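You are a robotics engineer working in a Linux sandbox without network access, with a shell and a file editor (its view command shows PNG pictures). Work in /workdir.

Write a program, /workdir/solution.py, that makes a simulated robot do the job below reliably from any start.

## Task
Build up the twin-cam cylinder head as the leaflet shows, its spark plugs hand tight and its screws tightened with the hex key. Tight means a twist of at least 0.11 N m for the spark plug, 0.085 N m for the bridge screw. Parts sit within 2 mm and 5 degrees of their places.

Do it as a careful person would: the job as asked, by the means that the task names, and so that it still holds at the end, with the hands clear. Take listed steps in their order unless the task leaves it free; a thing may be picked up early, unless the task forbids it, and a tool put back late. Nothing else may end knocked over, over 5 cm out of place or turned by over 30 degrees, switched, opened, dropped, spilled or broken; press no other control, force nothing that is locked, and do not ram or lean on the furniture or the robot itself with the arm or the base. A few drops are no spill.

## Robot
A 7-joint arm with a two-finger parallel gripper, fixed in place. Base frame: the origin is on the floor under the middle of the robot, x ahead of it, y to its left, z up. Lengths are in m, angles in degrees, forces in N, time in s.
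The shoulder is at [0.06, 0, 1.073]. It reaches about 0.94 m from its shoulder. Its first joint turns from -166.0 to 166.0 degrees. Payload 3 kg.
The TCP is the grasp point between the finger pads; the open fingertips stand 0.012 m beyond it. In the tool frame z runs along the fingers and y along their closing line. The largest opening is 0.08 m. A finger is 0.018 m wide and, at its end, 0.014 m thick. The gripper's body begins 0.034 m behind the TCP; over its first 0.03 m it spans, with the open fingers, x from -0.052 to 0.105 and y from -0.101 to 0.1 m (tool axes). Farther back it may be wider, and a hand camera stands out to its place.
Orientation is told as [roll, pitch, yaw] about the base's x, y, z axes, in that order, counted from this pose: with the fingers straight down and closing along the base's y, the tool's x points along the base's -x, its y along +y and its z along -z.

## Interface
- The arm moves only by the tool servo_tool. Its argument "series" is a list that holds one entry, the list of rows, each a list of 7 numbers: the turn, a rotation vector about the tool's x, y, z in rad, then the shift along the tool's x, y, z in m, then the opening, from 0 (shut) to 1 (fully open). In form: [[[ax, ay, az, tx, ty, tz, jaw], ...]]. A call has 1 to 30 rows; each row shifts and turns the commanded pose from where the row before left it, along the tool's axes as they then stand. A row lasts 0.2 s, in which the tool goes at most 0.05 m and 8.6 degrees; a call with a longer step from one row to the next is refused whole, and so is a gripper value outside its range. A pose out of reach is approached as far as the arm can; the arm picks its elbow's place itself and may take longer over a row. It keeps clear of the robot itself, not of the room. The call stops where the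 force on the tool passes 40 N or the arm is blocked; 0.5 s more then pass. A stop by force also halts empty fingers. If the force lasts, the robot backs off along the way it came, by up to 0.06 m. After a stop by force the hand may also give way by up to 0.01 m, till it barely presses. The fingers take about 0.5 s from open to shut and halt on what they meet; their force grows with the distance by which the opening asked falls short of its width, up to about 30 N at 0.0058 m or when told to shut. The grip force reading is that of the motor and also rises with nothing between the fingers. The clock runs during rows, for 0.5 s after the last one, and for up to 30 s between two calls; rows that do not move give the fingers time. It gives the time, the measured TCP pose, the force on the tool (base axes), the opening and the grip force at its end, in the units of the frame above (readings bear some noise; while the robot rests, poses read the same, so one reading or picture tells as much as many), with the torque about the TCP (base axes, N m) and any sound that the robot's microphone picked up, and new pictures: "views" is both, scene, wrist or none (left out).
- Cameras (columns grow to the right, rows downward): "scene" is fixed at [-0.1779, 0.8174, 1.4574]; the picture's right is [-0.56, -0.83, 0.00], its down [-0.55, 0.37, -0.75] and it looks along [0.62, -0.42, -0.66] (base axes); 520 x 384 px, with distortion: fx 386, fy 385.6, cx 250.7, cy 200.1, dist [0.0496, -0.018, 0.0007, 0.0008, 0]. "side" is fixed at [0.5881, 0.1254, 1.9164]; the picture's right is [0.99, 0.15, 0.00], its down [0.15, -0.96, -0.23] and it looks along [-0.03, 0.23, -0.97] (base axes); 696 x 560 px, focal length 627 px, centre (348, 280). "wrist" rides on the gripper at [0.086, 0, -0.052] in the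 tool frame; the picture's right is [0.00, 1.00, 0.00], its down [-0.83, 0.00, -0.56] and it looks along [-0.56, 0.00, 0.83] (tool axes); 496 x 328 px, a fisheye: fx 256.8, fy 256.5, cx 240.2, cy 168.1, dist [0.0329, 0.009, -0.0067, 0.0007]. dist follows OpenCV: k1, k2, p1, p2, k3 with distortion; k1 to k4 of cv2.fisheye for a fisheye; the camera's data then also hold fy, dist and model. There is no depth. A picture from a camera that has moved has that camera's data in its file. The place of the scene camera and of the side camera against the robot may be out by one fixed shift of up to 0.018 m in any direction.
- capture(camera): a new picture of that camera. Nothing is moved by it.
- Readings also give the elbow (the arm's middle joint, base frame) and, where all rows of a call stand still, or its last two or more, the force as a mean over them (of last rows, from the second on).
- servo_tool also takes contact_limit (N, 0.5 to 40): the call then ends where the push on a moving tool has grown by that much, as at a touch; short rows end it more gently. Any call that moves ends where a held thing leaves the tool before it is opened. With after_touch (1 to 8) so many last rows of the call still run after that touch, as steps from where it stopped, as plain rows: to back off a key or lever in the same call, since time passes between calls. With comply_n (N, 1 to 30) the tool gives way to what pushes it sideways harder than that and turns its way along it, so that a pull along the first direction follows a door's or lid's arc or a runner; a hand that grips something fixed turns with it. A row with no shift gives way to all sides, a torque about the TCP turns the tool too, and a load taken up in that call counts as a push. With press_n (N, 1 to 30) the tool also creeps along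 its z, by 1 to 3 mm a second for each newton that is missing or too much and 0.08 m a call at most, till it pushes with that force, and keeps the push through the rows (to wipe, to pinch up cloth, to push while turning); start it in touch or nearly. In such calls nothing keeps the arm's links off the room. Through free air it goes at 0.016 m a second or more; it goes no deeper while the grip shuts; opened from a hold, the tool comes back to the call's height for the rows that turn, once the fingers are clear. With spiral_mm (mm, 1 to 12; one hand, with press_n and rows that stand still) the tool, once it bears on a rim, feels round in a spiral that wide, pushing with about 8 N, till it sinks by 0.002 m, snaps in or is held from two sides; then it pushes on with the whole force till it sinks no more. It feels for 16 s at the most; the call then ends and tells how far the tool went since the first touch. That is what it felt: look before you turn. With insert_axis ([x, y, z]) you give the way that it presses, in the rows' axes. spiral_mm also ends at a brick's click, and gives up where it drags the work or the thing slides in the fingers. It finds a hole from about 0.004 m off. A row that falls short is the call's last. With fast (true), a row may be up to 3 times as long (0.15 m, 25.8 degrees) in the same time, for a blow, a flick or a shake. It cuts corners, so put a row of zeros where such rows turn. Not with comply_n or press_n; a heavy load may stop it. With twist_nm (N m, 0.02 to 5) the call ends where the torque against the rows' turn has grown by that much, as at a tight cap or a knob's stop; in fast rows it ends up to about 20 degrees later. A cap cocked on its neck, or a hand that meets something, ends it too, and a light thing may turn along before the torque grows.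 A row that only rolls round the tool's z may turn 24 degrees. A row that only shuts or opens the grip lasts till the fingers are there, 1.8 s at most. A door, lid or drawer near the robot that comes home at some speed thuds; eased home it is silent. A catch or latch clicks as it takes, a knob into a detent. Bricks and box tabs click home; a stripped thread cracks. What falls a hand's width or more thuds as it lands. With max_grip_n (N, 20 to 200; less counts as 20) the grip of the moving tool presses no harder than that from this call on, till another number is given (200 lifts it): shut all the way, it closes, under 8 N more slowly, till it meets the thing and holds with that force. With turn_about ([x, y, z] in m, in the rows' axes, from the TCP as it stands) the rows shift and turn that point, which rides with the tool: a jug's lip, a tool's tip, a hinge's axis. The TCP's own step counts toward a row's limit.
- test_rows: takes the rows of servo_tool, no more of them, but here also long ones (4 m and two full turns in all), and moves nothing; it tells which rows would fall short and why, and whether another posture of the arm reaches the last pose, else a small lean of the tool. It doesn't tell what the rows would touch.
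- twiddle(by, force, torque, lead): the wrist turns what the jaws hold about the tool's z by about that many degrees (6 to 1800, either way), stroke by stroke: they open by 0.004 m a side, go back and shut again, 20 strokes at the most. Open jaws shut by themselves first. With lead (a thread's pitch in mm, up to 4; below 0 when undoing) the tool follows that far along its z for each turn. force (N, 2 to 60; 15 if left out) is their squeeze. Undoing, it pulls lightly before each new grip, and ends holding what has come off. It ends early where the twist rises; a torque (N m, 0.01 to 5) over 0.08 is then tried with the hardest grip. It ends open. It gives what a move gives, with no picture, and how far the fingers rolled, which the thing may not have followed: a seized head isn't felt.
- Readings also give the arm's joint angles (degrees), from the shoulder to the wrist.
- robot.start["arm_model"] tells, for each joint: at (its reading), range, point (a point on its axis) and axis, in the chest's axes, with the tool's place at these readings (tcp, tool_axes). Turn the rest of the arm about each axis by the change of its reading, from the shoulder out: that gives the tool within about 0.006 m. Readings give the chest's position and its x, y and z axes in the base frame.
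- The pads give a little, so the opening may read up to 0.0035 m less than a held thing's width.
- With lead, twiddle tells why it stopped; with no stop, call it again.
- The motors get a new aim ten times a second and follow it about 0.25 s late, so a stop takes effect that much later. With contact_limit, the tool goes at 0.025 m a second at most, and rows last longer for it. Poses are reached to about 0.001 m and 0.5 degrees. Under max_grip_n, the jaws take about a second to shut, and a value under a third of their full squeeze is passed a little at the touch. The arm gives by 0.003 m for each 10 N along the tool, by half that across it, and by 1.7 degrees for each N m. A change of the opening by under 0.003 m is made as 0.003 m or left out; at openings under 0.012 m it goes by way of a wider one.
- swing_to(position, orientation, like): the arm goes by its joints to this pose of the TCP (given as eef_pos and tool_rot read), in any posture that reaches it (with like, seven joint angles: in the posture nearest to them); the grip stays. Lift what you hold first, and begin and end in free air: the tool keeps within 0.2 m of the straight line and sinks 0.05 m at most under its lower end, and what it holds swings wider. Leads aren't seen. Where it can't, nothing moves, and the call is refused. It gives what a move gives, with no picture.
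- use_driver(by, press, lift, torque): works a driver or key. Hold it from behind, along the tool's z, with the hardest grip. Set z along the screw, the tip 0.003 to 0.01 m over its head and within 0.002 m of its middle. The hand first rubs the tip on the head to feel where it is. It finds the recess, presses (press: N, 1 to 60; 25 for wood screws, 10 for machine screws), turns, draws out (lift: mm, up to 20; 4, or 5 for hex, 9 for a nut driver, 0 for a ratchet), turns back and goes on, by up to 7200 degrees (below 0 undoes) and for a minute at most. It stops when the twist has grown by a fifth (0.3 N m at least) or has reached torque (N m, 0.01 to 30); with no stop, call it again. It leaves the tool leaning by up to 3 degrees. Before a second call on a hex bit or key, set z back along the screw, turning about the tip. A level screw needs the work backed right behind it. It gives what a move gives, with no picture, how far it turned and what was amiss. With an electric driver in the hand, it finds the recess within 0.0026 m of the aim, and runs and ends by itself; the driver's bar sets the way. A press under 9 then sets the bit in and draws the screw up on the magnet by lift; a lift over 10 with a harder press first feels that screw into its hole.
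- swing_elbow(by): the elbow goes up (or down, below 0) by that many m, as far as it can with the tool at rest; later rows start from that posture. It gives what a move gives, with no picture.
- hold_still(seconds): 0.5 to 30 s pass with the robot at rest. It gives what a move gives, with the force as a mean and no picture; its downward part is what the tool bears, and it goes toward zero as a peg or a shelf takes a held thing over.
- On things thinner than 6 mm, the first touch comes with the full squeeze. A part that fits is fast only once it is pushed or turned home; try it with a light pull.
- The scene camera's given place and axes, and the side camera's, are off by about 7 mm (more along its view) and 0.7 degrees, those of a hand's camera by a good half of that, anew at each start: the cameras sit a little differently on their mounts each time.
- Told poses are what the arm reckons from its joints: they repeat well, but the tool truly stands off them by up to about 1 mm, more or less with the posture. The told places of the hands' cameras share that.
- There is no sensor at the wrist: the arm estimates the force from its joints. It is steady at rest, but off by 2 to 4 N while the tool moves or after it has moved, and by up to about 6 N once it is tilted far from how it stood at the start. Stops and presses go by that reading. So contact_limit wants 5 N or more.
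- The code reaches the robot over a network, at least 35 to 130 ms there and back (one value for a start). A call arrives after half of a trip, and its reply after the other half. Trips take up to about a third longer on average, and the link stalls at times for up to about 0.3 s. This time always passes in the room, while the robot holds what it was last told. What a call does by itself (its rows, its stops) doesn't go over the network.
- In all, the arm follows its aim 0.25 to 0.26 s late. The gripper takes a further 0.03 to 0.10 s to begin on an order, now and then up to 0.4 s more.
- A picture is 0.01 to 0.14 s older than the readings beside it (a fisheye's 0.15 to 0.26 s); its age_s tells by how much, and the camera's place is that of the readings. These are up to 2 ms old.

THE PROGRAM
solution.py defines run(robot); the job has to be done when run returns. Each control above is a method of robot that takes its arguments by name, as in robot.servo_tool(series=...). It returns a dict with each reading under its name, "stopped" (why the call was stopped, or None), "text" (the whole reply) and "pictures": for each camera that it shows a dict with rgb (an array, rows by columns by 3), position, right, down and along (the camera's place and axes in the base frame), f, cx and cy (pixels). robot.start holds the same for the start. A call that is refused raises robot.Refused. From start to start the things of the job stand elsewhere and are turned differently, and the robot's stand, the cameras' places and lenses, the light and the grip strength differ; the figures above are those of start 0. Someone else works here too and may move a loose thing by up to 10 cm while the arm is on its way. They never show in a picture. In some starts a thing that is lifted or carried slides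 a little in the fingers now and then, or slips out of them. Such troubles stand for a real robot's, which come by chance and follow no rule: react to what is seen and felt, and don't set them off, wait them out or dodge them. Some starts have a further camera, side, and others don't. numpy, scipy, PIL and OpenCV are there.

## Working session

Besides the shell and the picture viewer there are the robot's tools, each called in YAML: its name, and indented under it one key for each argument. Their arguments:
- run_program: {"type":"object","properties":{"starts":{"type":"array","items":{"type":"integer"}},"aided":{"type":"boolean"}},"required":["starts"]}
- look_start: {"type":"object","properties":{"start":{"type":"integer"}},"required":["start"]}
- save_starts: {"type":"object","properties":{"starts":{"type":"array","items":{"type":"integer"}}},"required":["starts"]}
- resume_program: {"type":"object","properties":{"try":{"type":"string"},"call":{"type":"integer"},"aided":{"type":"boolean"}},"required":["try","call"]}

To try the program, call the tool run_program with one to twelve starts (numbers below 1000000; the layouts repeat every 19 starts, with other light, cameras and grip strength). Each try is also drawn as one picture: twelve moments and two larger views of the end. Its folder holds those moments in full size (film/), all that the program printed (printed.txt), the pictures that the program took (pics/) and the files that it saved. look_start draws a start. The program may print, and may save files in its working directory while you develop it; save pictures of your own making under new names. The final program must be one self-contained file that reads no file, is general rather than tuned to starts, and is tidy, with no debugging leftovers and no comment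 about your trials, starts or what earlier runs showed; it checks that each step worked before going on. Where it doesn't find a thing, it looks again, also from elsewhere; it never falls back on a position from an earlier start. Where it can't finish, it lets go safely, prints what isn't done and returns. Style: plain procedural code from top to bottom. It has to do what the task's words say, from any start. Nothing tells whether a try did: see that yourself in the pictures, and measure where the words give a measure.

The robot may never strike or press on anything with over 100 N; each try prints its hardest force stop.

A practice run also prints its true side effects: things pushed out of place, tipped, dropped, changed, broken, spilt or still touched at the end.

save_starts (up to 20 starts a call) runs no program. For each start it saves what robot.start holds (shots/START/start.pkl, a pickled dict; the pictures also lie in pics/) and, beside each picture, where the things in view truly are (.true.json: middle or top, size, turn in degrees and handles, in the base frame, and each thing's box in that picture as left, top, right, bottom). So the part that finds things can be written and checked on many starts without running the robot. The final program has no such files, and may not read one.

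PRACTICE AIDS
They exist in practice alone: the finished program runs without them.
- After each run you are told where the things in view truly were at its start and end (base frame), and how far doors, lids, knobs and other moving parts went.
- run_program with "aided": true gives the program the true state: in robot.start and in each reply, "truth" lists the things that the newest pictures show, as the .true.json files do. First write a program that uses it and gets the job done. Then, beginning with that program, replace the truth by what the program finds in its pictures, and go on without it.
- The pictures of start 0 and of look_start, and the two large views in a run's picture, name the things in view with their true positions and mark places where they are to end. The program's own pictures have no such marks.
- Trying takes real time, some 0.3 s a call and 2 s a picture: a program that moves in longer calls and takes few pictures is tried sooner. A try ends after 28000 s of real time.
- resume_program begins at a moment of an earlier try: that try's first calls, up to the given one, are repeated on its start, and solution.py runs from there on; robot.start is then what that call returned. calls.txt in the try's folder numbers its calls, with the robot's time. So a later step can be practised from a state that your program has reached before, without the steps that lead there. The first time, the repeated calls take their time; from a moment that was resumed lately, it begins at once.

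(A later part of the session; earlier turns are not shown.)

```bash
cd /workdir; cat src/35_shapes* src/50_survey*
```

```text
# ---------------------------------------------------------------- the shapes of things
# A shape is a list of convex solids, given in mm in the thing's own frame.

WOOD, BLACK, STEEL, WHITE, BLUE, RED, BROWN, GREEN, FLOOR, MIRROR = range(10)
COLOURS = np.array([[62, 46, 25], [8, 8, 8], [45, 45, 45], [90, 88, 82], [12, 28, 62], [62, 12, 12], [42, 26, 15], [12, 32, 16], [35, 25, 22], [30, 24, 15]])


def solid(corners, colour):
    """A convex solid: its corners, its planes, and points along its edges with the two normals that meet there."""
    corners = np.array(corners, float) / 1000
    hull = ConvexHull(corners)
    edges = []
    for face, neighbours in enumerate(hull.neighbors):
        for k, other in enumerate(neighbours):
            first, second = hull.equations[[face, other], :3]
            if other > face and first @ second < 0.9999:
                a, b = corners[np.delete(hull.simplices[face], k)]
                n = int(np.clip(np.linalg.norm(b - a) / 0.002, 1, 30))
                edges += [[*(a + (i + 0.5) / n * (b - a)), *unit(b - a), *first, *second] for i in range(n)]
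    return dict(corners=corners, planes=np.unique(hull.equations.round(6), axis=0), edges=np.array(edges), colour=colour)


def box(low, high, colour):
    return solid([(x, y, z) for x in (low[0], high[0]) for y in (low[1], high[1]) for z in (low[2], high[2])], colour)


def circle(r, sides=20):
    a = np.linspace(0, 2 * np.pi, sides, endpoint=False)
    return r * np.stack([np.cos(a), np.sin(a)], 1)


def post(low, high, r, colour, at=(0, 0), top_r=None):
    """A cylinder or cone along z."""
    return solid([(*(p + at), z) for z, size in ((low, r), (high, top_r or r)) for p in circle(size)], colour)


def bar(low, high, section, colour):
    """A prism along x."""
    return solid([(x, *p) for x in (low, high) for p in section], colour)


def lobe(middle, toward):
    nose = 15 * np.array([np.sin(np.radians(toward)), np.cos(np.radians(toward))])
    return bar(middle - 6.2, middle + 6.2, [*circle(12), *(circle(5, 12) + nose)], STEEL)


def camshaft(colour, hub, timing):
    return ([bar(-78, -8.3, circle(8.8), BLACK), bar(-8.3, 8.3, circle(9), colour), bar(8.3, 78, circle(8.8), BLACK),
             bar(78, 99.3, circle(11), STEEL), bar(-101, -78, circle(11), STEEL), bar(-106.5, -100, circle(14), STEEL),
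             bar(-112, -106.5, circle(25.5), BLACK), bar(-112 - hub, -112, circle(20), colour)]
            + [lobe(x, timing * np.sign(x)) for x in (-59.5, -24.5, 24.5, 59.5)])


def tappet(r):
    return [post(0, 24, r, MIRROR), post(11, 13.3, r + 0.03, BLACK)]


def bridge():
    """A bar on three feet, with the half-round bearings between them."""
    feet = [[(-72, 0), (-54.3, 0), (-52, 7), (-72, 7)], [(-72, 7), (-52, 7), (-47, 11), (-72, 11)],
            [(-31.7, 0), (0, 0), (0, 7), (-34, 7)], [(-34, 7), (0, 7), (0, 11), (-39, 11)]]
    return ([box((-9, -72, 11), (9, 72, 18), MIRROR)]
            + [bar(-9, 9, np.array(foot) * [side, 1], MIRROR) for foot in feet for side in (-1, 1)]
            + [post(-0.1, 18.1, r, BLACK, (0, y)) for y, r in ((-64, 2.9), (-19, 3.5), (19, 3.5), (64, 2.9))])


OCTAGON = np.array([(y * a, z * b) for y, z in ((8.2, 6), (4.6, 9.7)) for a in (-1, 1) for b in (-1, 1)])
SHAPES = {
    'plug': [post(0, 12.8, 6.6, BLACK), post(12.8, 21.7, 8.9, STEEL), post(21.7, 32.6, 10.3, STEEL),
             post(32.6, 67.7, 6, WHITE), post(67.7, 75.8, 2.5, STEEL)],
    'large tappet': tappet(15),
    'small tappet': tappet(13) + [post(23, 24.1, 9.75, BLACK)],
    'inlet cam': camshaft(BLUE, 14, -44),
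    'exhaust cam': camshaft(RED, 1.5, 44),
    'bridge': bridge(),
    'screw': [post(0, 24.8, 2.75, BLACK), post(24.8, 30.6, 4.8, BLACK)],
    'key': [solid([(x * a, *(p * size)) for x, size in ((33.2, 1), (36.7, 0.6)) for a in (-1, 1) for p in OCTAGON], RED),
            post(-24.5, -9, 4.5, RED, top_r=8), post(-102, -24.5, 2.6, BLACK), box((-5, -4, 9), (5, 4, 9.8), BLACK)],
    'stand': [box((-35, -35, 0), (35, 35, 40), BROWN)],
    'block': [box((-115, -30, 0), (115, 30, 20), BROWN)]
             + [post(19, 20.1, r, BLACK, (x, 0)) for x, r in ((-95, 3.2), (-65, 3.2), (-35, 3.2), (-5, 3.2), (40, 7), (90, 7))],
    'rack': [box((-100, -70, 0), (100, 70, 8), BROWN)]
            + [bar(x - 6.5, x + 6.5, [(y, 0), (y, 20.5), (y + 15 * a, 35.5), (y + 18 * a, 34), (y + 18 * a, 0)], BROWN)
               for x in (-88, 88) for y in (-40, 40) for a in (-1, 1)],
    'leaflet': [bar(-210, 210, [(2, 0), (0, 3), (166, 249), (168, 246)], WHITE)],
    'head': [box((-121, -96, -82), (121, 96, -73), GREEN), box((-94, -67, -73), (94, 67, -16), STEEL), box((-97.5, -72, -16), (97.5, 72, 0), STEEL)]
            + [part for a in (-1, 1) for b in (-1, 1) for part in (
                post(-73, -66, 6.5, STEEL, (109 * a, 84 * b)), post(22, 31, 3.5, STEEL, (88 * a, 19 * b)),
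                box((79 * a, 0, 0), (97.5 * a, 72 * b, 22.5), STEEL), box((8 * a, 66 * b, -59), (76 * a, 77 * b, -21), STEEL),
                box((11 * a, 77 * b, -43), (17 * a, 88 * b, -37), STEEL), box((67 * a, 77 * b, -43), (73 * a, 88 * b, -37), STEEL))],
}
TIP = -0.102 * Z        # the key's tip, in its own frame


def corners_of(kind):
    return np.vstack([part['corners'] for part in SHAPES[kind]])


def size_of(kind):
    return np.ptp(corners_of(kind), axis=0).max()


def middle_of(kind, pose):
    return apply(pose, (corners_of(kind).min(0) + corners_of(kind).max(0)) / 2)


def cast(shape, origins, ways, up=None):
    """For each ray, how far it goes till it meets the shape (infinity if it does not), and the colour there.

    Polished steel mirrors the bench, but not on faces that are turned up.
    """
    far = np.full(np.broadcast(origins, ways).shape[:-1], np.inf)
    colour = np.full(far.shape, WOOD)
    for part in shape:
        normals, offsets = part['planes'][:, :3], part['planes'][:, 3]
        facing = ways @ normals.T + 1e-12
        meets = -(origins @ normals.T + offsets) / facing
        entries = np.where(facing < 0, meets, -np.inf)
        entry = entries.max(-1)
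        nearer = (entry < np.where(facing > 0, meets, np.inf).min(-1)) & (entry < far) & (entry > 0)
        far[nearer], colour[nearer] = entry[nearer], part['colour']
        if part['colour'] == MIRROR and up is not None:
            colour[nearer & ((normals @ up)[entries.argmax(-1)] > 0.13)] = STEEL
    return far, colour


def outline_of(shape, eye, up=Z, others=()):
    """Marks along the edges at which the colour changes, as seen from a point in the shape's frame.

    Others are further shapes, with their poses in that frame, which may hide it or stand behind it.
    """
    edges = np.vstack([part['edges'] for part in shape])
    sight = edges[:, :3] - eye
    first, second = (edges[:, 6:9] * sight).sum(1), (edges[:, 9:] * sight).sum(1)
    sharp = (edges[:, 6:9] * edges[:, 9:]).sum(1) < 0.8
    keep = (first * second < 0) | (sharp & (first < 0))
    edges, sight = edges[keep], sight[keep]
    side = 0.0004 * unit(np.cross(sight, edges[:, 3:6]))
    ways = unit(np.stack([sight, sight - side, sight + side]))
    far, colour = cast(shape, eye, ways, up)
    own = np.isfinite(far[1:]).any(0)
    for other, pose in others:
        depth, tint = cast(other, apply(inverse(pose), eye), ways @ pose[:3, :3], up @ pose[:3, :3])
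        far, colour = np.minimum(far, depth), np.where(depth < far, tint, colour)
    faint = (colour[1] == colour[2]) | np.isin(colour[1:], (WOOD, MIRROR)).all(0)
    keep = (far[0] > np.linalg.norm(sight, axis=1) - 0.0005) & own & ~faint
    return np.hstack([edges[:, :6], unit(COLOURS[colour[2]] - COLOURS[colour[1]])])[keep]


def surface_of(kind):
    return np.vstack([part['edges'][::2, :3] for part in SHAPES[kind]] + [corners_of(kind)])


def covered(cam, kind, pose, margin, colours=()):
    """Where a picture shows a thing, with a margin in pixels. Its parts in these colours are left out."""
    cover = np.zeros(cam['rgb'].shape[:2], np.uint8)
    for part in SHAPES[kind]:
        points = apply(pose, np.vstack([part['corners'], part['edges'][:, :3]]))
        points = points[angle(points - cam['pose'][:3, 3], cam['pose'][:3, 2]) < 80]
        if len(points) and part['colour'] not in colours:
            cv2.fillConvexPoly(cover, cv2.convexHull(project(cam, points).round().astype(np.int32)), 1)
    return cv2.dilate(cover, np.ones((2 * margin + 1,) * 2, np.uint8)) > 0


def outline_among(thing, pose):
    """The outline of a thing in a pose, among the things near it, as a function of the eye's place."""
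    others = [(SHAPES[other['kind']], inverse(pose) @ other['pose']) for other in things
              if other is not thing and other is not arm['load'] and np.linalg.norm(other['pose'][:3, 3] - pose[:3, 3])
              < 0.08 + (size_of(other['kind']) + size_of(thing['kind'])) / 2]
    return lambda eye: outline_of(SHAPES[thing['kind']], eye, pose[2, :3], others)


# ---------------------------------------------------------------- finding things on the bench

def lying(height, pitch):
    return shift(0, 0, height) @ turn(Y, pitch)


# For each kind, in the order of the search: how many there are, and the ways in which it rests on the bench.
STOCK = {
    'leaflet': (1, [shift(0, 0, 0)]),
    'key': (1, [shift(0, 0, 0.112), shift(0, 0, 0.0082) @ turn(X, 87)]),
    'inlet cam': (1, [shift(0, 0, 0.036), lying(0.018, 4)]),
    'exhaust cam': (1, [shift(0, 0, 0.036), lying(0.018, 4)]),
    'block': (1, [shift(0, 0, 0)]),
    'rack': (1, [shift(0, 0, 0)]),
    'bridge': (2, [shift(0, 0, 0)]),
    'plug': (2, [lying(0.010, 90) @ shift(0, 0, -0.038)]),
    'large tappet': (4, [shift(0, 0, 0), lying(0.015, 90) @ shift(0, 0, -0.012)]),
    'small tappet': (4, [shift(0, 0, 0), lying(0.013, 90) @ shift(0, 0, -0.012), lying(0.024, 180)]),
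    'screw': (4, [lying(0.0043, 84) @ shift(0, 0, -0.0155)]),
    'stand': (1, [shift(0, 0, 0)]),
}
CAMS = 'inlet cam', 'exhaust cam'
TAPPETS = 'large tappet', 'small tappet'
RODS = 'plug', 'screw'
ROUND = TAPPETS + RODS


def hues(rgb):
    """Redness, blueness and brightness, on a log scale."""
    level = np.log(rgb + 2)
    return level[..., 0] - level[..., 1], level[..., 2] - level[..., 1], level.mean(-1)


def learn_wood(cams):
    spots = apply(room['head'], grid(0.5, 0.15, 0.005) - [0, 0.04, DECK])
    red, blue, _ = hues(np.vstack([sample(cam['rgb'], project(cam, spots))[sample(cam['clear'], project(cam, spots)) > 0.99] for cam in cams]))
    yellowish = (blue < -0.2) & (red > 0.05) & (red < 0.5)
    room['wood'] = np.percentile(red[yellowish], 40), np.median(blue[yellowish])


def sort_colours(cam):
    """One layer for each colour, told against the bench's wood; all are zero where the picture does not count."""
    red, blue, light = hues(cv2.GaussianBlur(cam['rgb'], (0, 0), 0.6))
    red, blue = red - room['wood'][0], blue - room['wood'][1]
    wooden = np.hypot(red, blue) < 0.06
    light = light - (np.clip(np.median(light[wooden]), 4.3, 5.0) if wooden.sum() > 2000 else 4.7)
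    grey, lit = blue - red > 0.28, light > -1.3
    label = np.select([red > 0.5, lit & (blue > 0.65), lit & (red < -0.38) & (blue < 0.28), (light < -1.05) | (grey & (light < -0.55)),
                       grey, blue > 0.15, red > 0.07], [RED, BLUE, GREEN, BLACK, STEEL, FLOOR, BROWN], WOOD)
    cam['colours'] = np.eye(len(COLOURS), dtype=np.float32)[label] * cam['clear'][..., None]


def blank_out(cams, thing, spared=(BROWN, GREEN)):
    """Take a thing that is known out of the pictures' colour layers. Bases, on which others may lie, are spared."""
    for cam in cams:
        cam['colours'][covered(cam, thing['kind'], thing['pose'], 1, spared)] = 0


def colour_map(cams, spots):
    """The share of each colour at a grid of points, from the pictures that look most squarely down on them."""
    votes = np.zeros(spots.shape[:2] + (len(COLOURS),), np.float32)
    for cam in cams:
        square = np.clip(-unit(spots - cam['pose'][:3, 3])[..., 2], 0, 1)
        rows, columns = np.flatnonzero((square > 0.55).any(1)), np.flatnonzero((square > 0.55).any(0))
        if len(rows):
            part = np.s_[rows[0]:rows[-1] + 1, columns[0]:columns[-1] + 1]
            votes[part] += sample(cam['colours'], project(cam, spots[part])) * square[part][..., None] ** 12
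    return votes / (votes.sum(2, keepdims=True) + 0.002)


def top_view(kind, rest, step):
    """A resting thing from above, as weights for its colours and for the rim around it, and its mean height."""
    corners = apply(rest, corners_of(kind))
    half = step * np.ceil((np.linalg.norm(corners[:, :2], axis=1).max() + 0.007) / step)
    above = grid(half, half, step) + Z
    far, colour = cast(SHAPES[kind], apply(inverse(rest), above), -rest[2, :3])
    inside = np.isfinite(far)
    if kind == 'leaflet':
        inside &= above[..., 1] < 0.03
    colour[(colour == WHITE) | (colour == MIRROR)] = STEEL
    gap = step * cv2.distanceTransform(np.uint8(~inside), cv2.DIST_L2, 3)
    layers = {c: inside & (colour == c) for c in np.unique(colour[inside])}
    layers['rim'] = (gap > 0.0025) & (gap < 0.007) & ~np.isfinite(far)
    total = sum(layer.sum() ** 0.5 for layer in layers.values())
    return {c: np.float32(layer / layer.sum() ** 0.5 / total) for c, layer in layers.items()}, np.mean(1 - far[inside])


def likely_poses(cams, kind, zone):
    """Where the pictures look like a thing of this kind, as scores and poses, the best first."""
    found, step = [], 0.0015 if size_of(kind) < 0.1 else 0.003
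    for rest in STOCK[kind][1]:
        layers, height = top_view(kind, rest, step)
        spots = apply(zone['pose'], grid(*zone['half'], step) + height * Z)
        shares = colour_map(cams, spots)
        unknown = 1 - shares.sum(2)
        maps = {c: shares[..., c] for c in layers if c != 'rim'}
        maps['rim'] = shares[..., WOOD] + shares[..., GREEN] + (0 if BROWN in maps else shares[..., BROWN] + 0.5 * shares[..., FLOOR])
        size = len(layers['rim'])
        best, best_yaw = np.zeros(unknown.shape), np.zeros(unknown.shape)
        yaws = range(-20, 21, 2) if kind == 'leaflet' else range(0, 360, 10 if size_of(kind) < 0.1 else 4)
        for yaw in [0] if kind in ROUND and abs(rest[2, 2]) > 0.9 else yaws:
            turned = cv2.getRotationMatrix2D((size // 2, size // 2), -yaw, 1)
            score = sum(cv2.filter2D(maps[c] + 0.5 * unknown, -1, cv2.warpAffine(layer, turned, (size, size)))
                        for c, layer in layers.items())
            best_yaw[score > best] = yaw
            best = np.maximum(best, score)
        for _ in range(STOCK[kind][0] + 3):
            row, column = np.unravel_index(best.argmax(), best.shape)
            found.append((best[row, column], shift(spots[row, column] - height * Z) @ frame(zone['pose'][:3, :3]) @ turn(Z, best_yaw[row, column]) @ rest))
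            cv2.circle(best, (int(column), int(row)), 8, 0, -1)
    return sorted(found, key=lambda item: -item[0])


def best_views(cams, kind, pose, n=4):
    """The pictures that show a thing best, without what other things hide."""
    points = apply(pose, corners_of(kind)[::3])[None]
    views = [dict(cam, clear=cam['colours'].sum(2)) for cam in cams]
    worth = [sample(view['clear'], project(view, points)).mean() / np.linalg.norm(view['pose'][:3, 3] - pose[:3, 3]) ** 2 for view in views]
    return [views[i] for i in np.argsort(worth)[::-1][:n] if worth[i] > 0.35 * max(worth)]


def upright(kind, pose):
    """A round thing's pose, turned about its own axis so that its y axis is level."""
    if kind not in ROUND:
        return pose
    down = -pose[2, :3] if abs(pose[2, 2]) < 0.9 else pose[0, :3]
    return pose @ turn(Z, heading(down))


def refit(views, thing, rise=0.0002, tilt=0.1, reaches=(6, 4, 2.5, 2)):
    """Set a thing's pose by its outline in pictures, and tell how well that fits. Its height and tilt may be out by so much."""
    kind, pose = thing['kind'], thing['pose']
    pose, share = fit_pose(views, outline_among(thing, pose), pose, (0.005, 0.005, rise, tilt, tilt, 5), reaches,
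                           shift(middle_of(kind, pose)))
    thing['pose'] = upright(kind, pose)
    return share


def fit_roll(views, thing, rolls):
    """Turn a camshaft about its axis so that its lobes stand as the pictures show them."""
    tries = []
    for roll in rolls:
        pose = thing['pose'] @ turn(X, roll)
        outline = outline_among(thing, pose)

        def lobes(eye):
            marks = outline(eye)
            return marks[(abs(marks[:, 0]) < 0.07) & (np.hypot(marks[:, 1], marks[:, 2]) > 0.0125)]

        tries.append(fit_pose(views, lobes, pose, (1e-4, 1e-4, 1e-4, 8, 0.01, 0.01), (3, 2), pose))
    thing['pose'] = max(tries, key=lambda item: item[1])[0]


def lies_flat(thing):
    """Whether there is bare bench under all of a thing."""
    return headroom(relief(0.001, thing), thing['pose'][None], surface_of(thing['kind'])) > apply(
        thing['pose'], surface_of(thing['kind']))[:, 2].min() - room['bench'] - 0.001


def locate(views, thing):
    """A thing's exact pose from several pictures, and how well its outline fits. What lies on the bare bench has a known height."""
    kind, first = thing['kind'], thing['pose']
    if kind not in GRIPS:
        return refit(views, thing)
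    refit(views, thing, 0.003, 4, (9, 6, 4, 2.5))
    if kind in CAMS:
        fit_roll(views, thing, range(0, 360, 20))
    if kind in CAMS or not lies_flat(thing) or kind == 'key' and first[2, 2] > 0.9:
        return refit(views, thing, 0.001, 3)
    start, end = (middle_of(kind, pose) * [1, 1, 0] for pose in (first, thing['pose']))
    thing['pose'] = shift(end) @ turn(Z, heading((thing['pose'] @ inverse(first))[:3, 0])) @ shift(-start) @ first
    return refit(views, thing)


def of_kind(kind):
    return [thing for thing in things if thing['kind'] == kind]


def missing():
    return [kind for kind in STOCK if len(of_kind(kind)) < STOCK[kind][0]]


def add_thing(cams, thing):
    things.append(thing)
    blank_out(cams, thing)


def forget(thing):
    things[:] = [other for other in things if other is not thing]


def search(cams, zone):
    """Look through pictures for all that is missing."""
    for cam in cams:
        sort_colours(cam)
    for thing in things:
        if thing is not arm['load']:
            blank_out(cams, thing)
    for kind in missing():
        if kind == 'stand':
            for base in of_kind('block') + of_kind('rack'):
                blank_out(cams, base, ())
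        for score, pose in likely_poses(cams, kind, zone):
            if kind not in missing() or score < (0.55 if kind in CAMS else 0.62):
                break
            if any(np.linalg.norm(middle_of(kind, pose) - middle_of(kind, other['pose'])) < 0.01 for other in of_kind(kind)):
                continue
            thing, views = dict(kind=kind, pose=pose, fitted=False), best_views(cams, kind, pose)
            if views and (locate(views, thing) > 0.45 or kind == 'leaflet'):
                add_thing(cams, thing)


def overhead(target, height):
    """An easy tool pose whose camera looks down on a point, as squarely as it can."""
    ways = np.array([(spin, lean) for spin in (0, 180) for lean in (-34, -20, 0, 20, 34, 50)])
    views = [viewpoint(target, height, *way) for way in ways]
    joints, reached = solve_joints(views)
    slant = np.array([angle((view @ room['mount'])[:3, 2], -Z) for view in views])
    return views[np.argmin(slant / 15 + 6 * strain(joints) + abs(ways[:, 0] - spin_of(arm['pose'])) / 300 + 100 * ~reached)]


def survey(rows):
    """Pictures from above of the bench, along rows of (y, height, x's) in the head's frame."""
    cams = []
    for y, height, xs in rows:
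        for x in xs:
            spot = apply(room['head'], (x, y, -DECK))
            if radius(spot) < 0.98:
                spot -= unit((spot - SHOULDER) * [1, 1, 0]) * max(0, radius(spot) - 0.85)
                view = overhead(spot, height)
                spare = min(view[2, 3] - room['bench'] - 0.16, headroom(relief(0.02), view[None], hand_points())[0] - 0.03)
                travel(shift(0, 0, max(0, -spare)) @ view, 0.17)
                cams.append(look())
    return cams


FIRST_ROWS = [(-0.17, 0.27, np.linspace(-0.51, 0.51, 7)), (-0.02, 0.35, (0.42, 0.25, -0.25, -0.42)), (0.12, 0.27, np.linspace(-0.51, 0.51, 7))]
SECOND_ROWS = [(-0.24, 0.22, np.linspace(-0.56, 0.56, 8)), (-0.06, 0.22, np.linspace(-0.56, 0.56, 8)), (0.17, 0.22, np.linspace(-0.56, 0.56, 8))]
```

```bash
cd /workdir; cat src/60_plan* src/65_move*
```

```text
# ---------------------------------------------------------------- room for the hand

MAP = np.array([0.8, 0.5])      # half the size of the height map, in the head's frame; a cell is 1 mm wide
PLAY = 0.0035                   # how far an open finger stands off the thing that it takes or leaves


def map_frame(slope):
    """Base frame to map. With a slope, the map is sheared: it shows the room for a hand that comes in aslant."""
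    shear = np.eye(4)
    shear[:2, 2] = np.negative(slope)
    return shear @ shift(*MAP, DECK) @ inverse(room['head'])


def heights(thing, slope):
    """The cells of the height map that a thing covers, and its heights there over the bench."""
    key = thing['pose'].tobytes(), slope
    if key not in thing.setdefault('mapped', {}):
        pose = map_frame(slope) @ thing['pose']
        corners = apply(pose, corners_of(thing['kind']))[:, :2]
        low, high = (np.clip(ends * 1000, 0, 2000 * MAP).astype(int) for ends in (corners.min(0), corners.max(0) + 0.002))
        cells = np.mgrid[low[0]:high[0], low[1]:high[1], 1000:1001].transpose(1, 2, 3, 0)[:, :, 0] / 1000
        top = 1 - cast(SHAPES[thing['kind']], apply(inverse(pose), cells), -inverse(pose)[:3, 2])[0]
        thing['mapped'][key] = np.s_[low[0]:high[0], low[1]:high[1]], top
    return thing['mapped'][key]


def relief(margin, without=None, slope=(0, 0)):
    """The height map of all things but one, each grown sideways by a margin."""
    level = np.zeros((2000 * MAP).astype(int), np.float32)
    for thing in things:
        if thing is not without and thing is not arm['load']:
            cells, top = heights(thing, slope)
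            level[cells] = np.maximum(level[cells], top)
    return cv2.dilate(level, cv2.getStructuringElement(cv2.MORPH_ELLIPSE, (int(2000 * margin) + 1,) * 2)), map_frame(slope)


def headroom(terrain, poses, points):
    """For each pose, the least height of its points over a height map."""
    level, poses = terrain[0], np.float32(terrain[1] @ poses)
    at = poses[:, :3, :3] @ np.float32(points).swapaxes(-1, -2) + poses[:, :3, 3:]
    rows, columns = (np.clip(at[:, i] * 1000 + 0.5, 0, level.shape[i] - 1).astype(np.int32) for i in (0, 1))
    return (at[:, 2] - level[rows, columns]).min(1)


def skin(low, high, step):
    """Points on the faces of a box that is given in mm."""
    axes = [np.linspace(a, b, int(np.ceil((b - a) / step)) + 1) for a, b in zip(low, high)]
    points = np.stack(np.meshgrid(*axes), -1).reshape(-1, 3)
    return points[((points == low) | (points == high)).any(1)] / 1000


FINGER = np.vstack([skin((-9, 0, -6), (9, 14.5, 12), 3.7), skin((-9, 6, -15), (9, 21, -9), 6), skin((-9, 4, -34), (9, 26, -20), 7)])
BODY = np.array([((-20, -101, -68), (20, 101, -34)), ((-35, -101, -100), (35, 101, -75)), ((-52, -22, -82), (-25, 22, -45)),
                 ((30, -19, -100), (108, 19, -66)), ((56, -19, -60), (103, 19, -58)), ((74, -19, -52), (96, 19, -49)),
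                 ((-45, -45, -260), (45, 45, -110))])
PALM = np.vstack([skin(*ends, step) for ends, step in zip(BODY, (10, 14, 10, 13, 10, 10, 23))])
BALL = np.array([(x, y, -np.sqrt(0.058 ** 2 - x * x - y * y)) for x, y, _ in grid(0.056, 0.056, 0.016).reshape(-1, 3) if np.hypot(x, y) < 0.058])


def fingers(opening):
    return np.vstack([(FINGER + opening / 2 * Y) * [1, side, 1] for side in (-1, 1)])


def arm_headroom(terrain, joints):
    """The same for the arm's wrist and forearm, whose shell bulges to one side."""
    _, axes, points = chain(joints)
    balls = [points[:, 5] + back * (points[:, 3] - points[:, 5]) + aside * axes[:, 5] for back, aside in
             ((0, -0.005), (0, 0.04), (0, 0.075), (0.15, 0.07), (0.3, 0.07), (0.2, 0), (0.4, 0), (0.7, 0), (1, 0))]
    return headroom(terrain, np.tile(np.eye(4), (len(joints), 1, 1)), np.concatenate([b[:, None] + BALL for b in balls], 1))


def strain(joints):
    """Grows from zero as a posture comes near the ends of the joints' ranges."""
    low, high = np.array(arm['model']['range']).T
    low[3] = 18
    return (np.clip(1 - np.minimum(joints - low, high - joints) / 25, 0, 1) ** 2).sum(1)


def surroundings(thing, slope=(0, 0)):
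    """Height maps without a thing, grown by several margins in mm."""
    return {margin: relief(margin / 1000, thing, slope) for margin in (1, 4, 8, 13)}


def tool_costs(tools, openings, maps):
    """How awkward each of these tool poses is; infinity where the hand has no room or the arm does not reach."""
    cost = (angle(tools[:, :3, 2], -Z) / 35) ** 2 + 4 * np.abs(tools[:, 2, 1])
    good = (tools[:, 2, 2] < -0.45) & (np.abs(tools[:, 2, 1]) < 0.72)
    for opening in np.unique(openings[good]):
        some = np.flatnonzero(good & (openings == opening))
        good[some] = headroom(maps[1], tools[some], fingers(opening)) > 0.0004
        some = some[good[some]]
        cost[some] += sum(weight * (headroom(maps[margin], tools[some], fingers(opening)) < 0) for margin, weight in ((4, 1.5), (8, 0.5)))
    good[good] = headroom(maps[4], tools[good], PALM) > 0.002
    if good.any():
        joints, reached = solve_joints(tools[good])
        spare = arm_headroom(maps[8], joints)
        cost[good] += (4 * strain(joints) + np.clip(2 - headroom(maps[13], tools[good], PALM) / 0.004, 0, 2)
                       + np.clip(2 - spare / 0.025, 0, 2))
        good[good] = reached & (spare > 0.01)
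    for tool in arm['failed']:
        cost += 6 * ((np.linalg.norm(tools[:, :3, 3] - tool[:3, 3], axis=1) < 0.02) & (np.abs(tools - tool).max((1, 2)) < 0.3))
    return np.where(good, cost, np.inf)


# ---------------------------------------------------------------- ways to hold things
# A grip is the tool's pose in the thing's frame, the thing's width there, a cost, and what it is good for:
# to fit the thing into its place, to carry it, to drag it between the fingers, or to press on it with shut fingers.

FIT, CARRY, DRAG, PRESS = range(4)


def grip(middle, closing, pointing, width, cost, use, within=np.eye(4)):
    """The pads' middle lies at a point given in mm. The hand may take it either way round."""
    pose = frame(np.array([np.cross(closing, pointing), closing, pointing]).T, np.array(middle) / 1000) @ shift(0, 0, -0.003)
    return [dict(pose=within @ pose @ turn(Z, half), width=width / 1000, cost=cost, use=use,
                 opening=0.0 if use == PRESS else min(width / 1000 + 2 * PLAY, 0.08)) for half in (0, 180)]


def slanted(degrees, toward=X):
    """Down the z axis, leaning toward another axis."""
    return np.sin(np.radians(degrees)) * toward - np.cos(np.radians(degrees)) * Z


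def corner(degrees):
    """How far a pad reaches beyond its middle, in mm, when the hand leans by this much."""
    return 9 * (abs(np.sin(np.radians(degrees))) + abs(np.cos(np.radians(degrees))))


SLANTS = 0, -15, 15, -30, 30, -43, 43


def stem_grips(at, width, depths, fits):
    """Grips across a plug or a screw; the pads reach past its axis by one of the depths."""
    return [g for n, depth in enumerate(depths) for slant in (35, 45, 55, 70, 90, 110, 125, 135)
            for g in grip((depth - corner(slant), 0, at), Y, slanted(slant), width,
                          1.5 * n + (abs(slant - 45) / 20 if fits and slant < 60 else 0), FIT if fits and slant < 60 and n < 2 else CARRY)]


def skew_grips(kind, at, length, width, skews, tips):
    """Grips at an angle to a lying plug or screw, which turns between the pads; the fingertips end at one of these heights."""
    grips = []
    for skew in skews:
        a = np.radians(abs(skew))
        span = min(length * np.sin(a) + width * np.cos(a), (24 * np.sin(a) + width) / np.cos(a))
        within = inverse(STOCK[kind][1][0]) @ shift(at / 1000, 0, 0) @ turn(Z, skew)
        grips += [g for n, tip in enumerate(tips) for slant in SLANTS
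                  for g in grip((0, 0, tip + corner(slant)), Y, slanted(slant), round(span), 3 + n + np.sin(2 * a), CARRY, within)]
    return grips


def press_grips(points, within=np.eye(4)):
    """The shut fingertips on top of a thing, at one of these points in mm."""
    return [g for point in points for yaw in range(0, 180, 15) for slant in SLANTS
            for g in grip((0, 0, corner(slant)), Y, slanted(slant), 0, 3, PRESS,
                          within @ shift(np.array(point) / 1000) @ turn(Z, yaw) @ shift(offset(slant) / 1000, 0, 0))]


def offset(slant):
    """Where the pads' middle lies, in mm, from the lowest edge of fingertips that lean by this much."""
    return 9 * np.sign(slant) * (np.cos(np.radians(slant)) - abs(np.sin(np.radians(slant))))


def tappet_grips(width):
    return ([g for slant in (0, 10, 20, 30, 40) for g in grip((0, 0, 11.7 + corner(slant)), Y, slanted(slant), width, 0, FIT)]
            + [g for x, z, slant in ((0, 14, 15), (0, 14, 30), (0, 14, 45), (-7, 18, 47), (0, 9, 155), (0, 9, 180))
               for g in grip((x, 0, z), Y, slanted(slant), width, 1 - x / 3, CARRY)]
            + [g for slant in range(45, 136, 15) for g in grip((-3, 0, 12 + (90 - slant) / 15), Y, slanted(slant), width, 2, CARRY)]
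            + [g for slant in (0, 15) for roll in (-12, 12)
               for g in grip((0, 0, 0), Y, slanted(slant), width + 3, 3, CARRY, shift(0, 0, 0.02) @ turn(X, roll))]
            + [g for slant in (0, 15, 30, 45) for g in grip((offset(slant), 0, 24 + corner(slant)), Y, slanted(slant), 0, 3, PRESS)])


def cam_grips():
    stations = [(-2, -3.5, 0, 17.6, 0, FIT)]
    stations += [(1 if slant > 20 else -4, 0, slant, 17.6, 1 + abs(slant) / 15, FIT) for slant in (0, -15, 15, -30, 30)]
    stations += [(-42, 0, 0, 17.6, 5, CARRY), (42, 0, 0, 17.6, 5, DRAG), (-88, 0, 0, 22, 5, DRAG), (-86, 0, -20, 22, 5, DRAG)]
    stations += [(90, 0, slant, 22, 5, DRAG) for slant in (20, 0, -20, -40)]
    across = [g for x, z, slant, width, cost, use in stations for roll in range(0, 360, 6)
              for g in grip((x, 0, z), Y, slanted(slant), width, cost, use, turn(X, roll))]
    return across + [g for roll in range(-180, 180, 10)
                     for g in grip((0, 0, 18.3), X, -Z, 61.4, 4, CARRY if abs(roll) < 45 else DRAG, turn(X, roll))]


GRIPS = {
    'plug': stem_grips(50, 12, (8.5, 6, 4), True) + stem_grips(27, 21, (8,), False) + stem_grips(59, 12, (6,), False)
            + skew_grips('plug', 7, 76, 19, (-45, -30, -15, 15, 30, 45), (1.5, 6)) + skew_grips('plug', 0, 76, 3, (90,), (1.5, 6))
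            + press_grips([(-11, 0, 20), (12, 0, 16), (25, 0, 16)], inverse(STOCK['plug'][1][0])),
    'screw': stem_grips(27.7, 10, (3.9, 2.5), True) + stem_grips(12, 6, (2.7,), False)
             + skew_grips('screw', 0, 31, 10, (-75, -60, -45, -30, -15, 15, 30, 45, 60, 75, 90), (0.8, 2.5))
             + press_grips([(12, 0, 10)], inverse(STOCK['screw'][1][0])),
    'large tappet': tappet_grips(30),
    'small tappet': tappet_grips(26),
    'inlet cam': cam_grips(),
    'exhaust cam': cam_grips(),
    'bridge': [g for at in (0, -14, 14, -26, 26, -45, 45, -62, 62) for slant in SLANTS
               for g in grip((0, at, 3.5 + corner(slant)), X, slanted(slant, Y), 18, abs(at) / 12 + abs(slant) / 30, FIT if abs(at) < 30 else DRAG)]
              + press_grips([(0, at, 18) for at in (0, -45, 45)]),
    'key': [g for slant in SLANTS + (-53, 53) for g in grip((0, 0, -3), Y, slanted(slant), 16.5, 0, CARRY if slant else FIT)]
           + [g for slant in SLANTS + (-53, 53) for g in grip((0, 0, 0), X, slanted(slant, Y), 73.5, 1, CARRY)]
           + [g for slant in (-55, -45, 45, 55) for g in grip((0, -5.7 * np.sign(slant), 0), X, slanted(slant, Y), 73.5, 3, CARRY)],
}


def sound_grips(kind, grips):
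    """Those grips in which the thing keeps clear of the hand's body, and the camera sees the tip of a key."""
    points, sound = surface_of(kind), []
    for grip in grips:
        near = 1000 * apply(inverse(grip['pose']), points)
        near = near[near[:, 2] < -30, None]
        if not ((near > BODY[:, 0] - 2) & (near < BODY[:, 1] + 2)).all(2).any():
            eye = apply(grip['pose'], (0.086, 0, -0.052))
            if kind != 'key' or np.isinf(cast(SHAPES[kind][:1], eye, unit([0.8 * TIP - eye]))[0]):
                sound.append(grip)
    return sound


GRIPS = {kind: sound_grips(kind, grips) for kind, grips in GRIPS.items()}


def likenesses(kind, pose):
    """All poses in which a thing looks and fits just as in this one."""
    return np.array([pose @ turn(Z, a) for a in range(0, 360, 10 if kind in ROUND else 360 if kind in CAMS else 180)])


def grip_costs(kind, pose, uses, maps, wanted=True):
    """For each grip on a thing in this pose, its cost and the tool's pose. Only wanted grips with these uses count."""
    poses, openings, costs, use = (np.array([g[key] for g in GRIPS[kind]]) for key in ('pose', 'opening', 'cost', 'use'))
    tools = likenesses(kind, pose)[:, None] @ poses
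    tried = np.zeros(tools.shape[:2], bool) | (np.isin(use, uses) & wanted)
    table = np.full(tried.shape, np.inf)
    table[tried] = tool_costs(tools[tried], np.broadcast_to(openings, tried.shape)[tried], maps)
    return table.min(0) + costs, tools[table.argmin(0), np.arange(len(costs))]


# ---------------------------------------------------------------- getting about

def hand_points():
    """Points on the hand and on what it holds, in the tool's frame."""
    load = [apply(arm['held'], surface_of(arm['load']['kind']))] if arm['load'] else []
    return np.vstack([fingers(arm['opening']), PALM] + load)


def route(goal, height):
    """Poses that lead to a goal along the arm's own easy way, at this height over the bench or more, and clear of all that is known."""
    joints = np.linspace(solve_joints([arm['pose']], [arm['joints']])[0][0], solve_joints([goal])[0][0], 150)
    fine = chain(joints)[0]
    fine[0], fine[-1] = arm['pose'], goal
    level = np.maximum(fine[:, 2, 3], room['bench'] + height)
    if things:
        ground, to_map = relief(0.02)
        terrain = np.maximum(ground, 0.015), to_map
        clear = np.minimum(headroom(terrain, fine, hand_points()), arm_headroom(terrain, joints) - 0.025)
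        level = maximum_filter1d(np.maximum(level, fine[:, 2, 3] + 0.02 - clear), 15)
    fine[:, 2, 3] = np.minimum(np.maximum.accumulate(level), np.maximum.accumulate(level[::-1])[::-1])
    poses = [fine[0]]
    for pose in fine:
        off, askew = apart(poses[-1], pose)
        if off > 0.03 or askew > 6.3:
            poses.append(pose)
    return poses + [fine[-1]]


def travel(goal, height=0.0):
    """Go over everything on the bench, and down to a pose. Where the arm's posture is in the way, it swings round high up."""
    try:
        move(*route(goal, height), goal)
    except Trouble:
        check_grip()
        high = [shift(0, 0, max(0, room['bench'] + 0.34 - pose[2, 3])) @ pose for pose in (arm['pose'], goal)]
        send(rows_along(high[:1]))
        angles = Rotation.from_matrix((high[1] @ DOWN)[:3, :3]).as_euler('xyz', degrees=True)
        call('swing_to', position=high[1][:3, 3].tolist(), orientation=angles.tolist(), like=solve_joints(high[1:])[0][0].tolist())
        move(high[1], goal)
    check_grip()


def make_room(goal):
    """Raise the elbow if the arm, the way it stands, would come too near something at a goal just below."""
    for needed in (0.02, 0.004):
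        if arm_headroom(relief(0.008), solve_joints([goal], [arm['joints']])[0])[0] > needed:
            return
        call('swing_elbow', by=0.2)
    raise Trouble('there is no room for the arm')


def pictures_of(place, distance, n):
    """Pictures of a place from n sides that differ as much as can be."""
    views = np.array([viewpoint(place, distance + extra, spin, lean)
                      for extra in (0, 0.07) for spin in (-90, 0, 90, 180) for lean in (-20, 0, 20, 35, 50)])
    sights, maps = (views @ room['mount'])[:, :3, 2], surroundings(None)
    costs = tool_costs(views, np.full(len(views), 0.08), maps) + np.repeat([0, 3], len(views) // 2)
    costs += angle(sights, -Z) / 20 + np.array([abs(spin_of(view) - spin_of(arm['pose'])) for view in views]) / 200
    costs[headroom(maps[13], views, hand_points()) < 0.015] = np.inf
    cams, spread = [], np.full(len(views), 45.0)
    for _ in range(n):
        best = np.argmin(costs - spread / 6)
        if np.isinf(costs[best]):
            raise Trouble('there is no room to look')
        travel(views[best], 0.1)
        cams.append(look())
        spread = np.minimum(spread, angle(sights, sights[best]))
    return cams


def take_stock(rows):
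    search(survey(rows), dict(pose=room['head'] @ shift(0, -0.02, -DECK), half=(0.66, 0.32)))


def is_gone(cams, thing):
    """Whether pictures that ought to show a thing's outline do not."""
    outline, pose, seen, shown = outline_among(thing, thing['pose']), thing['pose'], 0, 0
    for cam in cams:
        marks = outline(apply(inverse(pose), cam['pose'][:3, 3]))
        if len(marks):
            seen += edge_strength(cam, marks, pose[None]).sum()
            shown += sample(cam['clear'], project(cam, apply(pose, marks[None, :, :3]))).sum()
    return shown > 30 and seen < 0.2 * shown


def look_round(place):
    """Look afresh at the bench round a place: forget what has gone from there, and search for all that is missing."""
    place = np.array([*place[:2], room['bench']])
    cams = pictures_of(place, 0.24, 3)
    for thing in things[:]:
        if (not thing['fitted'] and thing is not arm['load'] and thing['kind'] != 'leaflet'
                and np.linalg.norm((thing['pose'][:3, 3] - place)[:2]) < 0.18 and is_gone(cams, thing)):
            forget(thing)
    search(cams, dict(pose=shift(place), half=(0.24, 0.24)))


def find_again(thing):
    """A thing is not where it was thought to be: look for it near there."""
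    forget(thing)
    look_round(middle_of(thing['kind'], thing['pose']))


def loose(kind):
    """The things of a kind that are not fitted. If none is known, the whole bench is searched."""
    for rows in (FIRST_ROWS, SECOND_ROWS, None):
        found = [thing for thing in of_kind(kind) if not thing['fitted']]
        if found:
            return found
        if rows is None:
            raise Lost('no %s is to be found' % kind)
        take_stock(rows)
```

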